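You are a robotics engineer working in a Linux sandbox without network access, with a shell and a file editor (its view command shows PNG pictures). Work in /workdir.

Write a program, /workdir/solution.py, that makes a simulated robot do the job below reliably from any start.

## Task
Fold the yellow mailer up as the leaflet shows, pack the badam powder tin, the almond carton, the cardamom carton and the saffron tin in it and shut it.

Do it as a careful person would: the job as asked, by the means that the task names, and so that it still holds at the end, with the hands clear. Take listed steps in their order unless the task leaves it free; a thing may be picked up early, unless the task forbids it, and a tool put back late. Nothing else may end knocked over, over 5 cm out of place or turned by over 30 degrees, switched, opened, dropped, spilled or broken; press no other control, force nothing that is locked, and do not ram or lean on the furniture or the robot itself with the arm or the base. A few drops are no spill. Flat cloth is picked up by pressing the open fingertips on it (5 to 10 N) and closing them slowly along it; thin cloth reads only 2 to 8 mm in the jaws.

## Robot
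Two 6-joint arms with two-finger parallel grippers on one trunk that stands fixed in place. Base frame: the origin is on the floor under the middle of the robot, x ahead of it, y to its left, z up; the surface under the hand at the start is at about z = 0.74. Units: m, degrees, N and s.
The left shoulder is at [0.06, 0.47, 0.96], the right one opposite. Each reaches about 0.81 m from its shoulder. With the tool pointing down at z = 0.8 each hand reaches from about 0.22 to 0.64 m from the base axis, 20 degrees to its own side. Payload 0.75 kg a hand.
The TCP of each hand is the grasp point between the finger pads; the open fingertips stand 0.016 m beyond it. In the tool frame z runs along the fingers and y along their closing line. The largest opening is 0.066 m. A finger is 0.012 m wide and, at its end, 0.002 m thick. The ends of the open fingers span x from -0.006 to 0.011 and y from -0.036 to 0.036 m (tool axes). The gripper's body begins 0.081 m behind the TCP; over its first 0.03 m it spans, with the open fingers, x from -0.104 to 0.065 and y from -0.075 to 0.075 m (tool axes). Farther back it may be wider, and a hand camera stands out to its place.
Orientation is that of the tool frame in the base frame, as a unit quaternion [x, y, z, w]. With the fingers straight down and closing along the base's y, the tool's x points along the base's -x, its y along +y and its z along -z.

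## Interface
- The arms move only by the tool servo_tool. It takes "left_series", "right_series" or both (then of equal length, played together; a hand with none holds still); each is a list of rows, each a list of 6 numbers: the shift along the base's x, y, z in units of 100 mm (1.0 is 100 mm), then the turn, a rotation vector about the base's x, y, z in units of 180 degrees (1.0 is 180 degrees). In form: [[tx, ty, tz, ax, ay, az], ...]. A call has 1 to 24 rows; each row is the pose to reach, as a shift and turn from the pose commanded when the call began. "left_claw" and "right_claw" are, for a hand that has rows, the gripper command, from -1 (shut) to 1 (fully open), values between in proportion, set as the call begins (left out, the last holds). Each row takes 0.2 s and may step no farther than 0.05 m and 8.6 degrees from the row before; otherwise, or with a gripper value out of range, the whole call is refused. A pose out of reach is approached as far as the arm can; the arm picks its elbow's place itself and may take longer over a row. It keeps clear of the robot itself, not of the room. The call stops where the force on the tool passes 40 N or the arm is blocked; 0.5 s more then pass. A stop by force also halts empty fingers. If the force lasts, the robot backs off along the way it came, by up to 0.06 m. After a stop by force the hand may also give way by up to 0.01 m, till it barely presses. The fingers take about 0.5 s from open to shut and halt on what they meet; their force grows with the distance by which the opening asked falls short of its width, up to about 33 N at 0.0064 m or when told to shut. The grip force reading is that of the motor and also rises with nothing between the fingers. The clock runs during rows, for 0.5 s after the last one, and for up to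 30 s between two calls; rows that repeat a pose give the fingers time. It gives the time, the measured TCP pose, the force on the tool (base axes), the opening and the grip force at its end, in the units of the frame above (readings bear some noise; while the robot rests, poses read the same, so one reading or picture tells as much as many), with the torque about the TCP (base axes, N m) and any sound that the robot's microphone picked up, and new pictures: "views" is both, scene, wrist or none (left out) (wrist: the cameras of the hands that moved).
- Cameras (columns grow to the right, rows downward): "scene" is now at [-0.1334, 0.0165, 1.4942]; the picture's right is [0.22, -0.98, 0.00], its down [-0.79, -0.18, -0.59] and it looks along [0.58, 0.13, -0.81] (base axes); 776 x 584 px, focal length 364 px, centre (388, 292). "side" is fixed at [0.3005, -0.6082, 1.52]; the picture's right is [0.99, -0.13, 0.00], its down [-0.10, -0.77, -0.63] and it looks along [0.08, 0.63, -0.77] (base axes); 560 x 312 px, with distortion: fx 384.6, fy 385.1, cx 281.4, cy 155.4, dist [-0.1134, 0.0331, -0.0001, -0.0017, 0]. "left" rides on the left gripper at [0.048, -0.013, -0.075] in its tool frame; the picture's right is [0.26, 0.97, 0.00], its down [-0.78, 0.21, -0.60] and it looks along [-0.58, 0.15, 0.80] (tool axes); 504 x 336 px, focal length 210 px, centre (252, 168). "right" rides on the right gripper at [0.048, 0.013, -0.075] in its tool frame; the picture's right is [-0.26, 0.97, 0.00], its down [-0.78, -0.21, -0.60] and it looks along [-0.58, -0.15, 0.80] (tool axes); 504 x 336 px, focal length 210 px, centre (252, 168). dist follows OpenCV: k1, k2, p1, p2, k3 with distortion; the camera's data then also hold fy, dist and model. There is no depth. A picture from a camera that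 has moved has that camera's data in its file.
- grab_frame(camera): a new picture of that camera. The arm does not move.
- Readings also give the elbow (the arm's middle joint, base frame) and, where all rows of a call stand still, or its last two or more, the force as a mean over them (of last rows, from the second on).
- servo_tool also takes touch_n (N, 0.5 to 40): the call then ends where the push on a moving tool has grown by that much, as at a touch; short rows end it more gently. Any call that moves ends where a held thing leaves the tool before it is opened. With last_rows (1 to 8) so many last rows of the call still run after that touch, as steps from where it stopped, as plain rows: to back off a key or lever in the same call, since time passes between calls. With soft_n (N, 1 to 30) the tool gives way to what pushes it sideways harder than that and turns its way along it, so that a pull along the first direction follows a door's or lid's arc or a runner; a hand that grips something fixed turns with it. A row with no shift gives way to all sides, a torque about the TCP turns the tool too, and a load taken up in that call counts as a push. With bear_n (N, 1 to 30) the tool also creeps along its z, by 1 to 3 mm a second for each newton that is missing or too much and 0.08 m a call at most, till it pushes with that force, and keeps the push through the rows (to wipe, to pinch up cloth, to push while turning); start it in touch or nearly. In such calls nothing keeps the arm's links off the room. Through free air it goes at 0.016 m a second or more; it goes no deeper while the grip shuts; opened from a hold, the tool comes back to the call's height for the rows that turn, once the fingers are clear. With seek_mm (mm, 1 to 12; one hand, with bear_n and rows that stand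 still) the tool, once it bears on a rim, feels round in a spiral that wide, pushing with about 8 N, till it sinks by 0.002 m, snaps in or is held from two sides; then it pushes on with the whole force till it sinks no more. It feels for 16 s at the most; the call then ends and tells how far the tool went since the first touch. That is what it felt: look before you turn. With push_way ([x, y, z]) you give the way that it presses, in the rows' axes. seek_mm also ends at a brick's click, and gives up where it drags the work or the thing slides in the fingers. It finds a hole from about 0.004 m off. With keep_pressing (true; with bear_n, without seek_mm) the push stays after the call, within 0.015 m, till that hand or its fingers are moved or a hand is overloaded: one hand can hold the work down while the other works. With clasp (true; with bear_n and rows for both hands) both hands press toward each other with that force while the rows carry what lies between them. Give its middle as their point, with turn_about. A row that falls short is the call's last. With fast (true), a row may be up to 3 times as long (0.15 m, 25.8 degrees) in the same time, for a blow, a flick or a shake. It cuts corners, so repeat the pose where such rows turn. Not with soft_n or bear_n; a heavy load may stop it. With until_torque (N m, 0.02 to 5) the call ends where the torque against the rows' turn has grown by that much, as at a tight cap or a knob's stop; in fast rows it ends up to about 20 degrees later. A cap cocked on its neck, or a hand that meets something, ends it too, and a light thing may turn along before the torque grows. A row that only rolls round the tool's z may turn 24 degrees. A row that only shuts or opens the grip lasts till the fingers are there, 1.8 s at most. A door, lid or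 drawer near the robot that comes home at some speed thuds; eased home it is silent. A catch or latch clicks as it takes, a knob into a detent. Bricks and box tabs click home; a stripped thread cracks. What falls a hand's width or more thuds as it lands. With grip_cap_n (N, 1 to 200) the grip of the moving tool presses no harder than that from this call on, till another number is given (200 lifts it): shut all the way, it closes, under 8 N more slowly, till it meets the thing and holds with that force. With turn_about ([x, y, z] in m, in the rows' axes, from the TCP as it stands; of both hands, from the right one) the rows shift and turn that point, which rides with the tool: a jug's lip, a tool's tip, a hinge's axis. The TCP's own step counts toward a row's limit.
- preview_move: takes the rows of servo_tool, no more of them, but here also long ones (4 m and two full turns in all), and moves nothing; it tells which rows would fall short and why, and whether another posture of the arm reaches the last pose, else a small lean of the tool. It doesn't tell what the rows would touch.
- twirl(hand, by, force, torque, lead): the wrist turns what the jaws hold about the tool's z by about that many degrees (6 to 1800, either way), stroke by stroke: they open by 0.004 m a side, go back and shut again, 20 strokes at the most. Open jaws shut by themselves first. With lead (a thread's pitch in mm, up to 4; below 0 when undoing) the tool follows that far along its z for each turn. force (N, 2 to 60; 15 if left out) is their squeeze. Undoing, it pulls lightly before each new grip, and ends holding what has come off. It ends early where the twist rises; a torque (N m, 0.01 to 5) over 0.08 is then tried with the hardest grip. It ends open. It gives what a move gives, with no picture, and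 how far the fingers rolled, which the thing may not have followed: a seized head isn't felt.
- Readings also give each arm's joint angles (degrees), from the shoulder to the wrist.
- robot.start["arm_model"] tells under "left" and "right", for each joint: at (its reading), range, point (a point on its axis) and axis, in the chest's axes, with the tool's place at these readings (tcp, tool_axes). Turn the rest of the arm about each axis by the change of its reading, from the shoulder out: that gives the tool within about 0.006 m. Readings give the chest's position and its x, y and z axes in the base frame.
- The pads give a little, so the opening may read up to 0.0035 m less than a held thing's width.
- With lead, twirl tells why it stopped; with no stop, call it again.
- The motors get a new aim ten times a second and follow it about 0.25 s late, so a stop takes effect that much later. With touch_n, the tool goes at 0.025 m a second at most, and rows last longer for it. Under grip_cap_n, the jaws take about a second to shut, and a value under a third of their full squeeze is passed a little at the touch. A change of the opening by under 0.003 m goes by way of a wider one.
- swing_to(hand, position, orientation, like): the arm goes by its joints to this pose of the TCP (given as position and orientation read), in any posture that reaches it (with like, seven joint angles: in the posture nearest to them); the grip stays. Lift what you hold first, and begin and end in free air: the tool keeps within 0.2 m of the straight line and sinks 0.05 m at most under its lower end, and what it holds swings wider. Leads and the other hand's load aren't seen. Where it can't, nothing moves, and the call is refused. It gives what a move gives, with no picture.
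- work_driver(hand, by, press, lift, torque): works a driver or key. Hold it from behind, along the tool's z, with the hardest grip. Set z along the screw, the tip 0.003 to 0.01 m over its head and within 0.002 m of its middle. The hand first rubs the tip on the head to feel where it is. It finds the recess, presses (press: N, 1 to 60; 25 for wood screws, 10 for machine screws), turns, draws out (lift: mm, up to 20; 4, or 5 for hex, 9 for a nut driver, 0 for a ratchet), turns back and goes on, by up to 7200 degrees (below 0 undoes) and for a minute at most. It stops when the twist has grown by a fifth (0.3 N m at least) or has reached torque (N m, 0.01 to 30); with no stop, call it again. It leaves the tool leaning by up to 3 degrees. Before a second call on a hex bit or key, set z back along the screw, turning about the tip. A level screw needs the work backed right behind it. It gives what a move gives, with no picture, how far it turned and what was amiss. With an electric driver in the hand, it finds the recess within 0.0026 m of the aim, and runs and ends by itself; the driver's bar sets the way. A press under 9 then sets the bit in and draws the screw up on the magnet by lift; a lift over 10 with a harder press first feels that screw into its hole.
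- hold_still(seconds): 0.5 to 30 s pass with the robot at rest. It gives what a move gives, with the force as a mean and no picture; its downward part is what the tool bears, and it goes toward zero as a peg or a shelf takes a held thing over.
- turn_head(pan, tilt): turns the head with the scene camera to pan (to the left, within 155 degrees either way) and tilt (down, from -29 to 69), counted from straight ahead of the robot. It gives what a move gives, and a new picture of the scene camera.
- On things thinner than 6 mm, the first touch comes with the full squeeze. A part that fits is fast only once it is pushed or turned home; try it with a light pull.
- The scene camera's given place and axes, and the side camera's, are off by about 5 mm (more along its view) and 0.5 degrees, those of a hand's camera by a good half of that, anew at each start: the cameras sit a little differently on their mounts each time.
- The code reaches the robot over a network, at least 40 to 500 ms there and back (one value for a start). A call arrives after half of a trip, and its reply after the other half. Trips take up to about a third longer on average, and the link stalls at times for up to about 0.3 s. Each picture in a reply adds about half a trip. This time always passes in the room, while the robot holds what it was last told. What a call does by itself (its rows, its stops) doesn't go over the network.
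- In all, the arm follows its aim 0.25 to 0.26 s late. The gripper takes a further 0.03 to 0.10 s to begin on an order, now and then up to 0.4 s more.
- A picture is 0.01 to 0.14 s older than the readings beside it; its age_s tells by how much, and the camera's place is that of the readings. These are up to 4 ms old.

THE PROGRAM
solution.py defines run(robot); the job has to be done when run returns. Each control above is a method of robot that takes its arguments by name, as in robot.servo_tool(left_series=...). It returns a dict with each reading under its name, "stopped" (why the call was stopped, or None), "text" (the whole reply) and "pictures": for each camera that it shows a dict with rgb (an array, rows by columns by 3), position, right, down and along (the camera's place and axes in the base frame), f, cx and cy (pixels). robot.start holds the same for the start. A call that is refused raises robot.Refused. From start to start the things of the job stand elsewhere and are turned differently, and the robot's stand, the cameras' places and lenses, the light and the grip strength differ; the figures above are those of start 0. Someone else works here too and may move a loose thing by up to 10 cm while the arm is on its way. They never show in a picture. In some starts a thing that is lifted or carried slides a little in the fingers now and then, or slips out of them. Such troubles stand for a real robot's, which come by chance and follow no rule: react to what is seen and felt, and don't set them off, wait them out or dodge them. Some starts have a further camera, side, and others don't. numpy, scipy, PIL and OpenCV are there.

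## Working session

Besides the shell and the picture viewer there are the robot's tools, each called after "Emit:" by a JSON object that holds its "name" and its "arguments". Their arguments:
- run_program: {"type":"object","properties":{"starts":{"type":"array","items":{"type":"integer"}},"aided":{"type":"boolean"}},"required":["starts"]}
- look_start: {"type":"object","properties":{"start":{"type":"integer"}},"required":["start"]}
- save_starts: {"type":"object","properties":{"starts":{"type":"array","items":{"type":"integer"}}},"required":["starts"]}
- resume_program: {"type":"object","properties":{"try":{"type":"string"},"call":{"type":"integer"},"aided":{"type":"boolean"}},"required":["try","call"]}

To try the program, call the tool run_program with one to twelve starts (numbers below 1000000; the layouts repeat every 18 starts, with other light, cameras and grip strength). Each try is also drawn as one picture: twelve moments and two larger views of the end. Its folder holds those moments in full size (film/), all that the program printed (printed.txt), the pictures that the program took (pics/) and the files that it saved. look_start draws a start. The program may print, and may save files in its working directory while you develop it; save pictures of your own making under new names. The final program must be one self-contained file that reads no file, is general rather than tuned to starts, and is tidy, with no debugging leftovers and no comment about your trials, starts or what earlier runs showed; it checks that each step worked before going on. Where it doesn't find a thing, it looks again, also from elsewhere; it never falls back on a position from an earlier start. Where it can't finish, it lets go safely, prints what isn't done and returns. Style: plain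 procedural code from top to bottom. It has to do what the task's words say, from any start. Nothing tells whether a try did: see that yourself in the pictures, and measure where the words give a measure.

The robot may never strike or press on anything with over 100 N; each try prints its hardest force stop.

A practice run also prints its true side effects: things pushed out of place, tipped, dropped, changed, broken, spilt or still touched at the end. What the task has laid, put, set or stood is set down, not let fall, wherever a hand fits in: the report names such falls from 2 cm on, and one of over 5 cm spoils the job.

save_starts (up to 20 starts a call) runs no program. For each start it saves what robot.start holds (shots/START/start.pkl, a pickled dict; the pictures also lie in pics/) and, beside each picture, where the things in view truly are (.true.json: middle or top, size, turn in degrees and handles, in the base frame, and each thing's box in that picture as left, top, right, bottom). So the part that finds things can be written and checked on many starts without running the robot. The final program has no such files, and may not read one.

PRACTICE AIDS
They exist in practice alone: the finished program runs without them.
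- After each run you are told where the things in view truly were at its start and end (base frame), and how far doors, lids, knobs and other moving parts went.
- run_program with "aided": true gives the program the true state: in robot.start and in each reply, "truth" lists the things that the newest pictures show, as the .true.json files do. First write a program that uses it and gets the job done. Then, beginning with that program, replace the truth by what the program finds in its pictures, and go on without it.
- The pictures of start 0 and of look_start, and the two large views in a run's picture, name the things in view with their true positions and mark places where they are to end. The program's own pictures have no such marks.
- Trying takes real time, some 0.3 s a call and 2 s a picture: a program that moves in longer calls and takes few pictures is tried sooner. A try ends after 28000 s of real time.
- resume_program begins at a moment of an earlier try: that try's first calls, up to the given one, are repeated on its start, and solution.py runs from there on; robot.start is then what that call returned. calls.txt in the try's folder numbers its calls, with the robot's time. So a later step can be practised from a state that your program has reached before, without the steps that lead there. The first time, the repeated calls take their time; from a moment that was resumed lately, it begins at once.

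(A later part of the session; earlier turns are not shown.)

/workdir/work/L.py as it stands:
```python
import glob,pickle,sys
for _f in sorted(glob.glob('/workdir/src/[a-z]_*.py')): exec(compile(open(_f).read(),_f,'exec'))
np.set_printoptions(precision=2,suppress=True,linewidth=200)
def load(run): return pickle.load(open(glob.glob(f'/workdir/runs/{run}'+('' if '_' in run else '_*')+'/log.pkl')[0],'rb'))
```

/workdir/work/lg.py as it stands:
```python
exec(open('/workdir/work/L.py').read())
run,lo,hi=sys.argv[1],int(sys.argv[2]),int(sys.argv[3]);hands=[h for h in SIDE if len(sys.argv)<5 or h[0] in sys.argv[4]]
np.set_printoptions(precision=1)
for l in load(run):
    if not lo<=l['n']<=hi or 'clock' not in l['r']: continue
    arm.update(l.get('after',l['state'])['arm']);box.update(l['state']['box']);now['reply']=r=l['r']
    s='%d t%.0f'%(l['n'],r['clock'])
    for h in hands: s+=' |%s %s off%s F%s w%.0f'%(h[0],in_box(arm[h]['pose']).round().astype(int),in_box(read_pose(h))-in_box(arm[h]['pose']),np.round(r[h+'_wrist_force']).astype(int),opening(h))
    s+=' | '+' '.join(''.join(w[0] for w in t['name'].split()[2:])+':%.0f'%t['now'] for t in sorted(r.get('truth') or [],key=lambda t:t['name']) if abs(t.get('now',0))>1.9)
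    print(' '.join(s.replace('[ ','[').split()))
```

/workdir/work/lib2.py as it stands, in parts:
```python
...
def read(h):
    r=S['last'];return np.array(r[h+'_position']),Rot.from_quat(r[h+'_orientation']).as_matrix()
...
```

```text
truly, at the start (base frame, m): yellow mailer middle [0.301, -0.082, 0.741], turned -97.0 degrees; badam powder tin middle [0.623, 0.135, 0.753], turned 163.0 degrees; yellow mailer inside top [0.305, -0.082, 0.743], turned -97.0 degrees; almond carton middle [0.458, 0.22, 0.75], turned -21.0 degrees; cardamom carton middle [0.579, -0.295, 0.749], turned 50.0 degrees; saffron tin middle [0.421, -0.409, 0.748], turned 83.0 degrees; yellow mailer left wall top middle [0.321, 0.092, 0.741], turned to 0.0 degrees (shut 90.0, open 0.0); yellow mailer left inner wall middle [0.325, 0.126, 0.741], turned to 0.0 degrees (shut 90.0, open 0.0); yellow mailer left outer wall middle [0.317, 0.057, 0.741], turned to 0.0 degrees (shut 90.0, open 0.0); yellow mailer left back ear middle [0.412, 0.041, 0.741], turned to 0.0 degrees (shut 90.0, open 0.0); yellow mailer left front ear middle [0.22, 0.063, 0.741], turned to -0.0 degrees (shut 90.0, open 0.0); yellow mailer left lid wing middle [0.509, 0.016, 0.741], turned to 0.0 degrees (shut 90.0, open 0.0); yellow mailer back wall middle [0.398, -0.093, 0.741], turned to -0.0 degrees (shut 90.0, open 0.0); yellow mailer front wall middle [0.204, -0.07, 0.741], turned to 0.0 degrees (shut 90.0, open 0.0); yellow mailer right outer wall middle [0.285, -0.221, 0.741], turned to 0.0 degrees (shut 90.0, open 0.0); yellow mailer right wall top middle [0.281, -0.255, 0.741], turned to 0.0 degrees (shut 90.0, open 0.0)
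truly, at the end (base frame, m): yellow mailer middle [0.444, -0.061, 0.741], turned -90.0 degrees; badam powder tin middle [0.633, 0.274, 0.753], turned 163.0 degrees; yellow mailer inside top [0.448, -0.061, 0.743], turned -90.0 degrees; almond carton middle [0.565, 0.256, 0.75], turned -91.0 degrees; cardamom carton middle [0.561, -0.299, 0.749], turned 50.0 degrees; saffron tin middle [0.421, -0.409, 0.748], turned 83.0 degrees; yellow mailer right lid wing middle [0.516, -0.182, 0.871], turned to -0.5 degrees (shut 90.0, open 0.0); yellow mailer left lid wing middle [0.518, 0.059, 0.871], turned to 0.1 degrees (shut 90.0, open 0.0); yellow mailer right wall top middle [0.443, -0.167, 0.804], turned to 93.6 degrees (shut 90.0, open 0.0); yellow mailer left wall top middle [0.445, 0.044, 0.804], turned to 93.8 degrees (shut 90.0, open 0.0); yellow mailer right outer wall middle [0.443, -0.17, 0.773], turned to 89.6 degrees (shut 90.0, open 0.0); yellow mailer left outer wall middle [0.445, 0.047, 0.773], turned to 89.6 degrees (shut 90.0, open 0.0); yellow mailer right inner wall middle [0.443, -0.163, 0.773], turned to 85.7 degrees (shut 90.0, open 0.0); yellow mailer right front ear middle [0.406, -0.166, 0.772], turned to 89.6 degrees (shut 90.0, open 0.0); yellow mailer right back ear middle [0.481, -0.167, 0.774], turned to 89.6 degrees (shut 90.0, open 0.0); yellow mailer left inner wall middle [0.444, 0.04, 0.773], turned to 85.6 degrees (shut 90.0, open 0.0)
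truly, parts that move: yellow mailer left wall top turns from 90 (shut) to 0 (open) degrees: 0 at the start, -0.8 to 99.4 on the way, 93.8 at the end; yellow mailer left inner wall turns from 90 (shut) to 0 (open) degrees: 0 at the start, 0 to 108.2 on the way, 85.6 at the end; yellow mailer left outer wall turns from 90 (shut) to 0 (open) degrees: 0 at the start, -2.7 to 93.8 on the way, 89.6 at the end; yellow mailer left back ear turns from 90 (shut) to 0 (open) degrees: 0 at the start, -20.5 to 133.1 on the way, 89.6 at the end; yellow mailer left front ear turns from 90 (shut) to 0 (open) degrees: -0 at the start, -28.4 to 139.1 on the way, 89.6 at the end; yellow mailer left lid wing turns from 90 (shut) to 0 (open) degrees: 0 at the start, 0 to 0.1 on the way, 0.1 at the end; yellow mailer back wall turns from 90 (shut) to 0 (open) degrees: -0 at the start, -0 to 100.9 on the way, 86.5 at the end; yellow mailer front wall turns from 90 (shut) to 0 (open) degrees: 0 at the start, 0 to 147.1 on the way, 88.7 at the end

start 318: the program ran to its end; ended at 1296 s after 436 calls; force stops 1, the hardest at 40 N; side effects: none; picture: runs/086_start318/film.png
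truly, at the start (base frame, m): yellow mailer middle [0.319, 0.048, 0.741], turned -99.0 degrees; badam powder tin middle [0.33, 0.346, 0.753], turned -143.0 degrees; yellow mailer inside top [0.323, 0.047, 0.743], turned -99.0 degrees; almond carton middle [0.553, 0.246, 0.75], turned 149.0 degrees; cardamom carton middle [0.538, -0.277, 0.749], turned 51.0 degrees; saffron tin middle [0.346, -0.323, 0.748], turned -17.0 degrees; yellow mailer right outer wall middle [0.297, -0.09, 0.741], turned to 0.0 degrees (shut 90.0, open 0.0); yellow mailer right wall top middle [0.291, -0.125, 0.741], turned to 0.0 degrees (shut 90.0, open 0.0); yellow mailer right back ear middle [0.393, -0.101, 0.741], turned to 0.0 degrees (shut 90.0, open 0.0); yellow mailer right inner wall middle [0.285, -0.159, 0.741], turned to 0.0 degrees (shut 90.0, open 0.0); yellow mailer right front ear middle [0.202, -0.069, 0.741], turned to -0.0 degrees (shut 90.0, open 0.0); yellow mailer back wall middle [0.416, 0.032, 0.741], turned to -0.0 degrees (shut 90.0, open 0.0); yellow mailer right lid wing middle [0.493, -0.103, 0.741], turned to 0.0 degrees (shut 90.0, open 0.0); yellow mailer left outer wall middle [0.342, 0.186, 0.741], turned to 0.0 degrees (shut 90.0, open 0.0); yellow mailer left wall top middle [0.348, 0.22, 0.741], turned to 0.0 degrees (shut 90.0, open 0.0); yellow mailer left front ear middle [0.246, 0.197, 0.741], turned to -0.0 degrees (shut 90.0, open 0.0)
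truly, at the end (base frame, m): yellow mailer middle [0.448, 0.006, 0.741], turned -92.0 degrees; badam powder tin middle [0.472, 0.002, 0.756], turned 155.0 degrees; yellow mailer inside top [0.452, 0.006, 0.743], turned -92.0 degrees; almond carton middle [0.453, 0.069, 0.753], turned -7.0 degrees; saffron tin middle [0.418, 0.003, 0.751], turned 41.0 degrees; yellow mailer left wall top middle [0.451, 0.111, 0.804], turned to 91.1 degrees (shut 90.0, open 0.0); yellow mailer right wall top middle [0.444, -0.099, 0.804], turned to 94.2 degrees (shut 90.0, open 0.0); yellow mailer left outer wall middle [0.451, 0.114, 0.773], turned to 89.6 degrees (shut 90.0, open 0.0); yellow mailer right outer wall middle [0.444, -0.103, 0.773], turned to 89.6 degrees (shut 90.0, open 0.0); yellow mailer left lid wing middle [0.45, 0.103, 0.779], turned to 88.7 degrees (shut 90.0, open 0.0); yellow mailer left front ear middle [0.414, 0.112, 0.773], turned to 89.6 degrees (shut 90.0, open 0.0); yellow mailer right lid wing middle [0.444, -0.092, 0.779], turned to 88.8 degrees (shut 90.0, open 0.0); yellow mailer right front ear middle [0.407, -0.098, 0.773], turned to 89.6 degrees (shut 90.0, open 0.0); yellow mailer left inner wall middle [0.451, 0.107, 0.773], turned to 88.6 degrees (shut 90.0, open 0.0); yellow mailer right inner wall middle [0.445, -0.096, 0.773], turned to 85.4 degrees (shut 90.0, open 0.0); yellow mailer left back ear middle [0.487, 0.11, 0.771], turned to 89.6 degrees (shut 90.0, open 0.0)
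truly, parts that move: yellow mailer right outer wall turns from 90 (shut) to 0 (open) degrees: 0 at the start, -3.2 to 90.4 on the way, 89.6 at the end; yellow mailer right wall top turns from 90 (shut) to 0 (open) degrees: 0 at the start, -0.3 to 99.4 on the way, 94.2 at the end; yellow mailer right back ear turns from 90 (shut) to 0 (open) degrees: 0 at the start, -7.4 to 132.2 on the way, 89.6 at the end; yellow mailer right inner wall turns from 90 (shut) to 0 (open) degrees: 0 at the start, 0 to 106.2 on the way, 85.4 at the end; yellow mailer right front ear turns from 90 (shut) to 0 (open) degrees: -0 at the start, -27.9 to 139.2 on the way, 89.6 at the end; yellow mailer back wall turns from 90 (shut) to 0 (open) degrees: -0 at the start, -0 to 100.6 on the way, 85.7 at the end; yellow mailer right lid wing turns from 90 (shut) to 0 (open) degrees: 0 at the start, -5.4 to 91.4 on the way, 88.8 at the end; yellow mailer left outer wall turns from 90 (shut) to 0 (open) degrees: 0 at the start, -2.4 to 93.4 on the way, 89.6 at the end

start 212: the program ran to its end; ended at 1283 s after 440 calls; force stops 0; side effects: none; picture: runs/086_start212/film.png
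truly, at the start (base frame, m): yellow mailer middle [0.339, 0.005, 0.741], turned -64.0 degrees; badam powder tin middle [0.575, 0.305, 0.753], turned -108.0 degrees; yellow mailer inside top [0.343, 0.007, 0.743], turned -64.0 degrees; almond carton middle [0.371, 0.324, 0.75], turned -172.0 degrees; cardamom carton middle [0.521, -0.273, 0.749], turned 70.0 degrees; saffron tin middle [0.432, -0.308, 0.748], turned -47.0 degrees; yellow mailer left outer wall middle [0.277, 0.131, 0.741], turned to 0.0 degrees (shut 90.0, open 0.0); yellow mailer left back ear middle [0.366, 0.169, 0.741], turned to 0.0 degrees (shut 90.0, open 0.0); yellow mailer left wall top middle [0.261, 0.162, 0.741], turned to 0.0 degrees (shut 90.0, open 0.0); yellow mailer left inner wall middle [0.246, 0.193, 0.741], turned to 0.0 degrees (shut 90.0, open 0.0); yellow mailer back wall middle [0.427, 0.049, 0.741], turned to -0.0 degrees (shut 90.0, open 0.0); yellow mailer right front ear middle [0.312, -0.158, 0.741], turned to -0.0 degrees (shut 90.0, open 0.0); yellow mailer left front ear middle [0.193, 0.083, 0.741], turned to -0.0 degrees (shut 90.0, open 0.0); yellow mailer left lid wing middle [0.461, 0.2, 0.741], turned to 0.0 degrees (shut 90.0, open 0.0); yellow mailer right outer wall middle [0.401, -0.12, 0.741], turned to 0.0 degrees (shut 90.0, open 0.0); yellow mailer right wall top middle [0.417, -0.151, 0.741], turned to 0.0 degrees (shut 90.0, open 0.0)
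truly, at the end (base frame, m): yellow mailer middle [0.428, 0.001, 0.741], turned -87.0 degrees; badam powder tin middle [0.451, -0.001, 0.756], turned 147.0 degrees; almond carton middle [0.426, 0.065, 0.753], turned -1.0 degrees; cardamom carton middle [0.434, -0.065, 0.752], turned 5.0 degrees; saffron tin middle [0.397, -0.003, 0.751], turned 16.0 degrees; yellow mailer left wall top middle [0.423, 0.106, 0.804], turned to 92.8 degrees (shut 90.0, open 0.0); yellow mailer right wall top middle [0.432, -0.104, 0.804], turned to 93.4 degrees (shut 90.0, open 0.0); yellow mailer left outer wall middle [0.423, 0.109, 0.773], turned to 89.6 degrees (shut 90.0, open 0.0); yellow mailer right outer wall middle [0.433, -0.108, 0.773], turned to 89.6 degrees (shut 90.0, open 0.0); yellow mailer left lid wing middle [0.423, 0.098, 0.779], turned to 88.6 degrees (shut 90.0, open 0.0); yellow mailer left front ear middle [0.385, 0.104, 0.774], turned to 89.6 degrees (shut 90.0, open 0.0); yellow mailer left inner wall middle [0.423, 0.102, 0.773], turned to 86.9 degrees (shut 90.0, open 0.0); yellow mailer right lid wing middle [0.432, -0.097, 0.779], turned to 88.8 degrees (shut 90.0, open 0.0); yellow mailer right inner wall middle [0.432, -0.101, 0.773], turned to 86.1 degrees (shut 90.0, open 0.0); yellow mailer left back ear middle [0.459, 0.107, 0.771], turned to 89.6 degrees (shut 90.0, open 0.0); yellow mailer lid middle [0.428, 0.001, 0.802], turned to 90.8 degrees (shut 90.0, open 0.0)
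truly, parts that move: yellow mailer left outer wall turns from 90 (shut) to 0 (open) degrees: 0 at the start, -2.1 to 93.1 on the way, 89.6 at the end; yellow mailer left back ear turns from 90 (shut) to 0 (open) degrees: 0 at the start, -20 to 132 on the way, 89.6 at the end; yellow mailer left wall top turns from 90 (shut) to 0 (open) degrees: 0 at the start, -0.8 to 99.6 on the way, 92.8 at the end; yellow mailer left inner wall turns from 90 (shut) to 0 (open) degrees: 0 at the start, 0 to 109.2 on the way, 86.9 at the end; yellow mailer back wall turns from 90 (shut) to 0 (open) degrees: -0 at the start, -0 to 100.9 on the way, 86.1 at the end; yellow mailer right front ear turns from 90 (shut) to 0 (open) degrees: -0 at the start, -43 to 139.2 on the way, 89.6 at the end; yellow mailer left front ear turns from 90 (shut) to 0 (open) degrees: -0 at the start, -42.9 to 141.2 on the way, 89.6 at the end; yellow mailer left lid wing turns from 90 (shut) to 0 (open) degrees: 0 at the start, 0 to 91.4 on the way, 88.6 at the end

start 214: the program ran to its end; ended at 1346 s after 441 calls; force stops 1, the hardest at 40 N; side effects: none; picture: runs/086_start214/film.png
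truly, at the start (base frame, m): yellow mailer middle [0.331, 0.026, 0.741], turned -68.0 degrees; badam powder tin middle [0.35, 0.29, 0.753], turned 107.0 degrees; yellow mailer inside top [0.335, 0.028, 0.743], turned -68.0 degrees; almond carton middle [0.537, 0.329, 0.75], turned -40.0 degrees; cardamom carton middle [0.512, -0.318, 0.749], turned -51.0 degrees; saffron tin middle [0.263, -0.301, 0.748], turned 75.0 degrees; yellow mailer left back ear middle [0.37, 0.188, 0.741], turned to 0.0 degrees (shut 90.0, open 0.0); yellow mailer left lid wing middle [0.467, 0.212, 0.741], turned to 0.0 degrees (shut 90.0, open 0.0); yellow mailer right front ear middle [0.292, -0.135, 0.741], turned to -0.0 degrees (shut 90.0, open 0.0); yellow mailer right outer wall middle [0.383, -0.103, 0.741], turned to 0.0 degrees (shut 90.0, open 0.0); yellow mailer right wall top middle [0.396, -0.136, 0.741], turned to 0.0 degrees (shut 90.0, open 0.0); yellow mailer right inner wall middle [0.409, -0.168, 0.741], turned to 0.0 degrees (shut 90.0, open 0.0); yellow mailer left outer wall middle [0.278, 0.156, 0.741], turned to 0.0 degrees (shut 90.0, open 0.0); yellow mailer left wall top middle [0.265, 0.189, 0.741], turned to 0.0 degrees (shut 90.0, open 0.0); yellow mailer left inner wall middle [0.252, 0.22, 0.741], turned to 0.0 degrees (shut 90.0, open 0.0); yellow mailer back wall middle [0.422, 0.063, 0.741], turned to -0.0 degrees (shut 90.0, open 0.0)
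truly, at the end (base frame, m): yellow mailer middle [0.439, 0.004, 0.741], turned -90.0 degrees; badam powder tin middle [0.463, 0.002, 0.756], turned 47.0 degrees; yellow mailer inside top [0.443, 0.004, 0.743], turned -90.0 degrees; almond carton middle [0.442, 0.07, 0.753], turned 175.0 degrees; cardamom carton middle [0.443, -0.06, 0.752], turned 2.0 degrees; saffron tin middle [0.407, 0.0, 0.751], turned -150.0 degrees; yellow mailer left wall top middle [0.438, 0.109, 0.804], turned to 93.3 degrees (shut 90.0, open 0.0); yellow mailer right wall top middle [0.439, -0.102, 0.804], turned to 94.0 degrees (shut 90.0, open 0.0); yellow mailer left outer wall middle [0.438, 0.112, 0.773], turned to 89.6 degrees (shut 90.0, open 0.0); yellow mailer right outer wall middle [0.439, -0.105, 0.773], turned to 89.6 degrees (shut 90.0, open 0.0); yellow mailer left front ear middle [0.4, 0.108, 0.773], turned to 89.6 degrees (shut 90.0, open 0.0); yellow mailer left lid wing middle [0.438, 0.101, 0.779], turned to 88.9 degrees (shut 90.0, open 0.0); yellow mailer right front ear middle [0.401, -0.102, 0.773], turned to 89.6 degrees (shut 90.0, open 0.0); yellow mailer right lid wing middle [0.439, -0.094, 0.779], turned to 87.9 degrees (shut 90.0, open 0.0); yellow mailer left inner wall middle [0.438, 0.105, 0.773], turned to 86.2 degrees (shut 90.0, open 0.0); yellow mailer right inner wall middle [0.439, -0.098, 0.773], turned to 86.4 degrees (shut 90.0, open 0.0)
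truly, parts that move: yellow mailer left back ear turns from 90 (shut) to 0 (open) degrees: 0 at the start, -17.1 to 131.3 on the way, 89.5 at the end; yellow mailer left lid wing turns from 90 (shut) to 0 (open) degrees: 0 at the start, -0.2 to 91.5 on the way, 88.9 at the end; yellow mailer right front ear turns from 90 (shut) to 0 (open) degrees: -0 at the start, -49.2 to 141.4 on the way, 89.6 at the end; yellow mailer right outer wall turns from 90 (shut) to 0 (open) degrees: 0 at the start, -3.8 to 90.4 on the way, 89.6 at the end; yellow mailer right wall top turns from 90 (shut) to 0 (open) degrees: 0 at the start, -0.8 to 99.4 on the way, 94 at the end; yellow mailer right inner wall turns from 90 (shut) to 0 (open) degrees: 0 at the start, -0.4 to 110.2 on the way, 86.4 at the end; yellow mailer left outer wall turns from 90 (shut) to 0 (open) degrees: 0 at the start, -2.1 to 93.5 on the way, 89.6 at the end; yellow mailer left wall top turns from 90 (shut) to 0 (open) degrees: 0 at the start, -0.8 to 99.4 on the way, 93.3 at the end
```

```bash
cd /workdir && cp -r src old/src_086; cat > work/sum.py <<'E'
import glob,re,sys,collections
for d in sorted(glob.glob(f'/workdir/runs/{sys.argv[1]}*')):
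    t=open(d+'/out.txt').read().splitlines()
    marks=collections.Counter(l.split(' ',2)[2] for l in t if l.startswith('MARK'))
    print('==',d[-3:],{k[4:26]:v for k,v in marks.items() if v>(3 if 'off its' in k else 2 if ('right back ear' in k or 'left front ear' in k or 'back wall' in k or 'front wall' in k) else 1)},[l[:50] for l in t if l.startswith(('The m','Stopped','Trace','ERR'))])
    m=''
    for l in t:
        if l.startswith('MARK'): m=l.split(' ',2)[2][4:22]
        if re.match(r'\d+ (the |there |a pose|STOP|left hand|right hand)',l) and 'left the tool' not in l: print('   ',m,':',l[:95])
E
python3 work/sum.py 086
```

```text
== 212 {'mailer is off its plac': 4} ['The mailer is folded, packed and shut.']
== 214 {'mailer is off its plac': 5, 'right front ear does n': 2} ['The mailer is folded, packed and shut.']
    mailer is off its  : 137 STOP stopped in row 13 (right hand): the force on the tool passed its limit at 40 N (the re
== 306 {'mailer is off its plac': 4} ['The mailer is folded, packed and shut.']
== 307 {'badam powder tin is in': 2, 'right back ear does no': 3, 'mailer is off its plac': 4} ['The mailer is folded, packed and shut.']
== 308 {'mailer is off its plac': 5, 'left front ear does no': 4} ['The mailer is folded, packed and shut.']
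    almond carton is i : 20 the almond carton is gone  
    left front ear doe : 201 STOP stopped in row 13 (left hand): the force on the tool passed its limit at 42 N (the rea
    left front ear doe : 217 STOP stopped in row 13 (left hand): the force on the tool passed its limit at 40 N (the rea
== 309 {'mailer is off its plac': 4} ['The mailer is folded, packed and shut.']
== 310 {'mailer is off its plac': 4} ['The mailer is folded, packed and shut.']
    cardamom carton is : 33 the cardamom carton is gone  
== 313 {'mailer is off its plac': 4} ['The mailer is folded, packed and shut.']
== 314 {'mailer is off its plac': 7, 'front wall does not st': 3, 'saffron tin is not in ': 2} ['The mailer is folded, packed and shut.']
    front wall does no : 117 STOP stopped in row 17 (right hand): the force on the tool passed its limit at 40 N (the re
== 315 {'mailer is off its plac': 4, 'cardamom carton is not': 5} ['Stopped: the cardamom carton is not in the mailer.']
    cardamom carton is : 339 the cardamom carton has moved  
== 316 {'badam powder tin is in': 2, 'mailer is off its plac': 13, 'almond carton is not i': 5} ['Stopped: the almond carton is not in the mailer. N']
    badam powder tin i : 34 the left hand cannot reach [ 611.  131.  747.   26.    7. -165.    0.]  
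    mailer is off its  : 344 there is no way to put the almond carton aside  
    mailer is off its  : 384 there is no way to put the almond carton aside  
    mailer is off its  : 424 there is no way to put the almond carton aside  
    mailer is off its  : 464 there is no way to put the almond carton aside  
    mailer is off its  : 504 there is no way to put the almond carton aside  
== 318 {'mailer is off its plac': 4, 'front wall does not st': 3} ['The mailer is folded, packed and shut.']
    front wall does no : 95 STOP stopped in row 8 (right hand): the force on the tool passed its limit at 40 N (the read
```

```bash
cd /workdir && sed -n '/MARK.*cardamom carton is not/,$p' runs/086_start315/out.txt | grep -v "left the tool" | cut -c1-110 | head -24; echo; sed -n '1,/MARK.*off its/p' runs/086_start316/out.txt | cut -c1-110; echo; grep -h -A6 -E "^[0-9]+ flat" runs/086_start{308,314,318,214,212,313}/out.txt | cut -c1-120
```

```text
MARK 335 the cardamom carton is not in the mailer
339 card [-4.7  0.7 -1.2] c0.69 0.74 0.86 t0.22
339 the cardamom carton has moved  
348 LOOK q0.59 e[ 0.7 -1.4 -0.3] rwt 90/95,riw 90/85;  
349 card None c-0.02 0.01 0.65 t0.13
351 card None c-0.15 -0.03 0.75 t0.12
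MARK 352 the cardamom carton is not in the mailer
355 card [-1.7  0.4 -1.2] c0.72 0.75 0.82 t0.22
356 card [-1.7  0.4 -1.2] c0.58 0.64 0.78 t0.22
358 picked  | r off 0 -1 -1 F7 w38.7 
362 set  | r off -1 -1 -1 F5 w38.7 
366 LOOK q0.58 e[ 0.6 -1.2 -0.3] rwt 90/95,riw 90/85;  
367 card None c-0.03 0.00 0.66 t0.13
369 card None c-0.10 -0.02 0.41 t0.11
MARK 370 the cardamom carton is not in the mailer
373 card [-0.7  0.5 -0.2] c0.66 0.67 0.90 t0.23
374 card [-1.7  0.5 -0.2] c0.62 0.66 0.77 t0.22
376 picked  | r off 0 -2 -1 F5 w38.6 
380 set  | r off 0 -2 0 F6 w38.6 
384 LOOK q0.59 e[ 0.6 -1.2 -0.4] rwt 90/95,riw 90/85;  
385 card None c-0.03 0.01 0.67 t0.13
387 card None c-0.08 -0.02 0.71 t0.12
MARK 388 the cardamom carton is not in the mailer
391 card [-0.7 -0.5 -0.2] c0.66 0.70 0.85 t0.23

15 [10, 11] x:301 y:-82 yaw:-7 
MARK 18 the almond carton is in the way
19 almo [ 1.1 -1.4  0.4] c0.52 0.59 0.77 t0.23
20 almo [ 1.1 -1.4  0.4] c0.45 0.49 0.66 t0.21
22 picked  | l off 0 0 -1 F6 w45.1 
26 set  | l off 0 0 0 F7 w45.1 
MARK 31 the badam powder tin is in the way
33 bada [-0.8 -2.1  0. ] c1.03 1.04 1.12 t0.23
34 bada [ 0.2 -2.1  0. ] c0.91 1.03 1.06 t0.23
34 the left hand cannot reach [ 611.  131.  747.   26.    7. -165.    0.]  
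MARK 44 the badam powder tin is in the way
46 bada [-0.8 -2.1  0. ] c1.04 1.05 1.12 t0.23
47 bada [-0.8 -1.1  0. ] c0.92 0.99 1.05 t0.23
49 picked  | l off 0 0 -1 F16 w54.2 
53 set  | l off -1 2 0 F9 w54.1 
MARK 58 the right back ear does not stay up
MARK 58 the mailer is off its place

125 flat fw:8 lfe:-1 | l off 1 -2 2 F16 w0.0 
128 under fw:13 lfe:7 | l off -4 0 -1 F15 w24.5 
129 90 fw:78 | l off -8 -1 -8 F14 w24.6 
131 over fw:148 lfe:-32 rfe:-32 | l off -6 -3 5 F31 w25.1 
134 front fw:90 lfe:-25 rfe:-25 x:431 
135 LOOK q0.91 e[-0.2  0.4  0.1] ;  
MARK 135 the back wall does not stay up
--
112 flat fw:7 lfe:-1 | l off 1 -2 2 F17 w0.1 
115 under fw:13 lfe:7 x:433 | l off -3 0 -1 F13 w24.2 
116 90 fw:80 | l off -7 -1 -7 F18 w24.9 
117 STOP stopped in row 17 (right hand): the force on the tool passed its limit at 40 N (the readin
117 stopped in row 17 (right hand): the force on the tool passed its limit fw:87 x:462 
127 LOOK q0.78 e[0.8 0.7 0.2] ; fw:59 x:469 yaw:-2 
MARK 127 the front wall does not stay up
--
110 flat fw:10 lfe:-1 | l off 2 -3 1 F13 w0.0 
113 under fw:16 lfe:7 | l off -4 0 0 F17 w24.3 
114 90 fw:79 | l off -9 -2 -9 F18 w24.8 
116 over fw:145 lfe:-22 rfe:-20 | l off -8 -9 8 F24 w25.0 
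119 front fw:87 lfe:-7 rfe:-13 
120 LOOK q0.93 e[-0.7  0.2 -0. ] ;  
MARK 120 the back wall does not stay up
--
85 flat fw:6 lfe:-1 | l off 0 0 2 F20 w0.1 
88 under fw:14 lfe:7 | l off -4 0 0 F18 w24.1 
89 90 fw:78 | l off -9 -1 -7 F16 w24.9 
91 over fw:149 lfe:-33 rfe:-33 | l off -7 -2 4 F34 w26.0 
94 front fw:91 lfe:-26 rfe:-26 yaw:0 
95 LOOK q0.89 e[-0.6  0.2  0.1] ;  
MARK 95 the back wall does not stay up
--
99 flat fw:8 lfe:-1 | l off 0 -2 1 F14 w0.2 
102 under fw:13 lfe:7 | l off -1 1 -1 F16 w23.9 
103 90 fw:79 | l off -7 -1 -7 F17 w24.7 
105 over fw:148 lfe:-29 rfe:-28 | l off -6 -4 6 F28 w25.0 
108 front fw:90 lfe:-21 rfe:-22 
109 LOOK q0.91 e[-1.  -0.1 -0.3] ;  
MARK 109 the back wall does not stay up
--
97 flat fw:6 lfe:-1 | l off 1 -1 2 F20 w0.2 
100 under fw:14 lfe:7 | l off -5 -1 -1 F16 w24.3 
101 90 fw:80 | l off -8 -2 -7 F14 w24.9 
103 over fw:148 lfe:-31 rfe:-30 | l off -7 -3 4 F32 w25.4 
106 front fw:90 lfe:-24 rfe:-24 
107 LOOK q0.85 e[-0.8 -0.4 -0.1] ;  
MARK 107 the back wall does not stay up
```

```bash
cd /workdir && awk '$1>=190 && $1<=240' runs/086_start308/out.txt | grep -v "left the tool" | cut -c1-120; echo; awk '$1>=128 && $1<=185' runs/086_start214/out.txt | grep -v "left the tool" | cut -c1-120; echo;  awk '$1>=88 && $1<=105' runs/086_start318/out.txt | cut -c1-120; python3 work/lg.py 086_start318 93 96 r; python3 work/lg.py 086_start314 108 117 r
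```

```text
190 back rbe:41 | r off 2 -1 0 F17 w0.0 
191 back rbe:128 | r off 0 -2 0 F13 w0.0 
196 LOOK q0.89 e[-0.1  0.6 -0.1] ; bw:78 rbe:77 x:430 
199 held  
201 STOP stopped in row 13 (left hand): the force on the tool passed its limit at 42 N (the reading
201 stopped in row 13 (left hand): the force on the tool passed its limit  x:435 y:-12 
212 LOOK q0.90 e[0.  0.1 0.3] rbe 82/77; x:430 yaw:-3 
215 held y:-10 
217 STOP stopped in row 13 (left hand): the force on the tool passed its limit at 40 N (the reading
217 stopped in row 13 (left hand): the force on the tool passed its limit  x:436 y:-15 yaw:-6 
228 LOOK q0.90 e[0.2 0.1 0.1] rbe 82/77; x:428 
232 front wall y:-13 | r off -1 1 1 F9 w2.2 
233 slid y:-6 yaw:0 | r off 0 -1 -1 F13 w2.2 
239 LOOK q0.89 e[-0.   0.3  0. ] rbe 82/77; x:431 y:-4 

132 LOOK q0.88 e[-0.3  0.5  0. ] ;  
135 held bw:81 fw:81 
137 STOP stopped in row 13 (right hand): the force on the tool passed its limit at 40 N (the readin
137 stopped in row 13 (right hand): the force on the tool passed its limit bw:79 rfe:-43 x:450 y:7 yaw:6 
148 LOOK q0.91 e[-0.5  0.6 -0. ] ; rfe:-24 x:440 y:5 
151 held  
154 front rfe:47 | r off -2 0 -1 F15 w0.0 
155 front rfe:141 | r off 2 -1 0 F15 w0.0 
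160 LOOK q0.91 e[-0.3  0.5  0.2] ; fw:79 rfe:84 
164 front wall  | r off -2 -1 -2 F12 w2.5 
165 slid x:438 y:2 yaw:0 | r off 0 0 -1 F16 w2.5 
171 LOOK q0.89 e[-0.2  0.4  0.1] ; bw:78 
174 held  
177 back bw:82 rbe:42 | r off 2 -2 0 F17 w0.0 
178 back rbe:132 | r off 1 -2 -2 F15 w0.0 
183 LOOK q0.91 e[-0.2  0.1  0.4] ; bw:77 rbe:79 

92 LOOK q0.93 e[-1.   0.4  0.1] ; fw:18 lfe:22 
95 STOP stopped in row 8 (right hand): the force on the tool passed its limit at 40 N (the reading
95 stopped in row 8 (right hand): the force on the tool passed its limit  lfe:10 
105 LOOK q0.92 e[-0.5  0.2  0.2] ; lfe:17 x:438 
93 t263 |r [40 -20 15] off[-1.5 2. 0.9] F[-11 -10 6] w0 | bw:42 fw:18 rbe:5
94 t265 |r [40 -20 5] off[-0.8 2.5 0.8] F[-7 -7 28] w0 | bw:42 fw:18 rbe:5
95 t268 |r [40 -18 6] off[0. 0. 0.] F[9 6 0] w0 | bw:42 fw:17 lfe:10 rbe:5
96 t269 |r [40 -18 6] off[-0.1 -0.1 -0.1] F[7 6 0] w0 | bw:42 fw:16 lfe:9 rbe:5
108 t290 |r [40 -20 15] off[0.5 -1.2 -0.4] F[-11 -9 5] w0 | bw:41 fw:16 rbe:6
109 t293 |r [40 -20 5] off[1.1 -0.6 0.1] F[-12 -12 28] w0 | bw:41 fw:16 rbe:6
110 t295 |r [40 -20 5] off[1.4 -0.7 -0. ] F[-11 -10 28] w0 | bw:41 fw:15 lfe:5 rbe:6
111 t296 |r [40 -20 5] off[1.5 -0.6 -0. ] F[-10 -11 27] w0 | bw:41 fw:9 rbe:6
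112 t305 |r [40 -20 5] off[1.6 -0.5 -0.3] F[-5 -8 28] w0 | bw:41 fw:7 rbe:6
113 t306 |r [40 -20 5] off[1.6 -0.4 -0.2] F[-6 -7 28] w0 | bw:41 fw:11 lfe:7 rbe:6
114 t308 |r [40 -20 5] off[1.6 -0.3 -0.2] F[-6 -7 28] w0 | bw:41 fw:11 lfe:7 rbe:6
115 t311 |r [40 -20 5] off[1.7 -0.3 -0.2] F[-5 -6 27] w0 | bw:41 fw:13 lfe:7 rbe:6
116 t315 |r [40 -20 5] off[2.1 -0.1 -0.1] F[-2 -4 26] w0 | bw:41 fw:80 lfe:7 rbe:6
117 t319 |r [44 -20 6] off[0. 0. 0.] F[-5 -4 0] w0 | bw:40 fw:87 lfe:7 rbe:6
```

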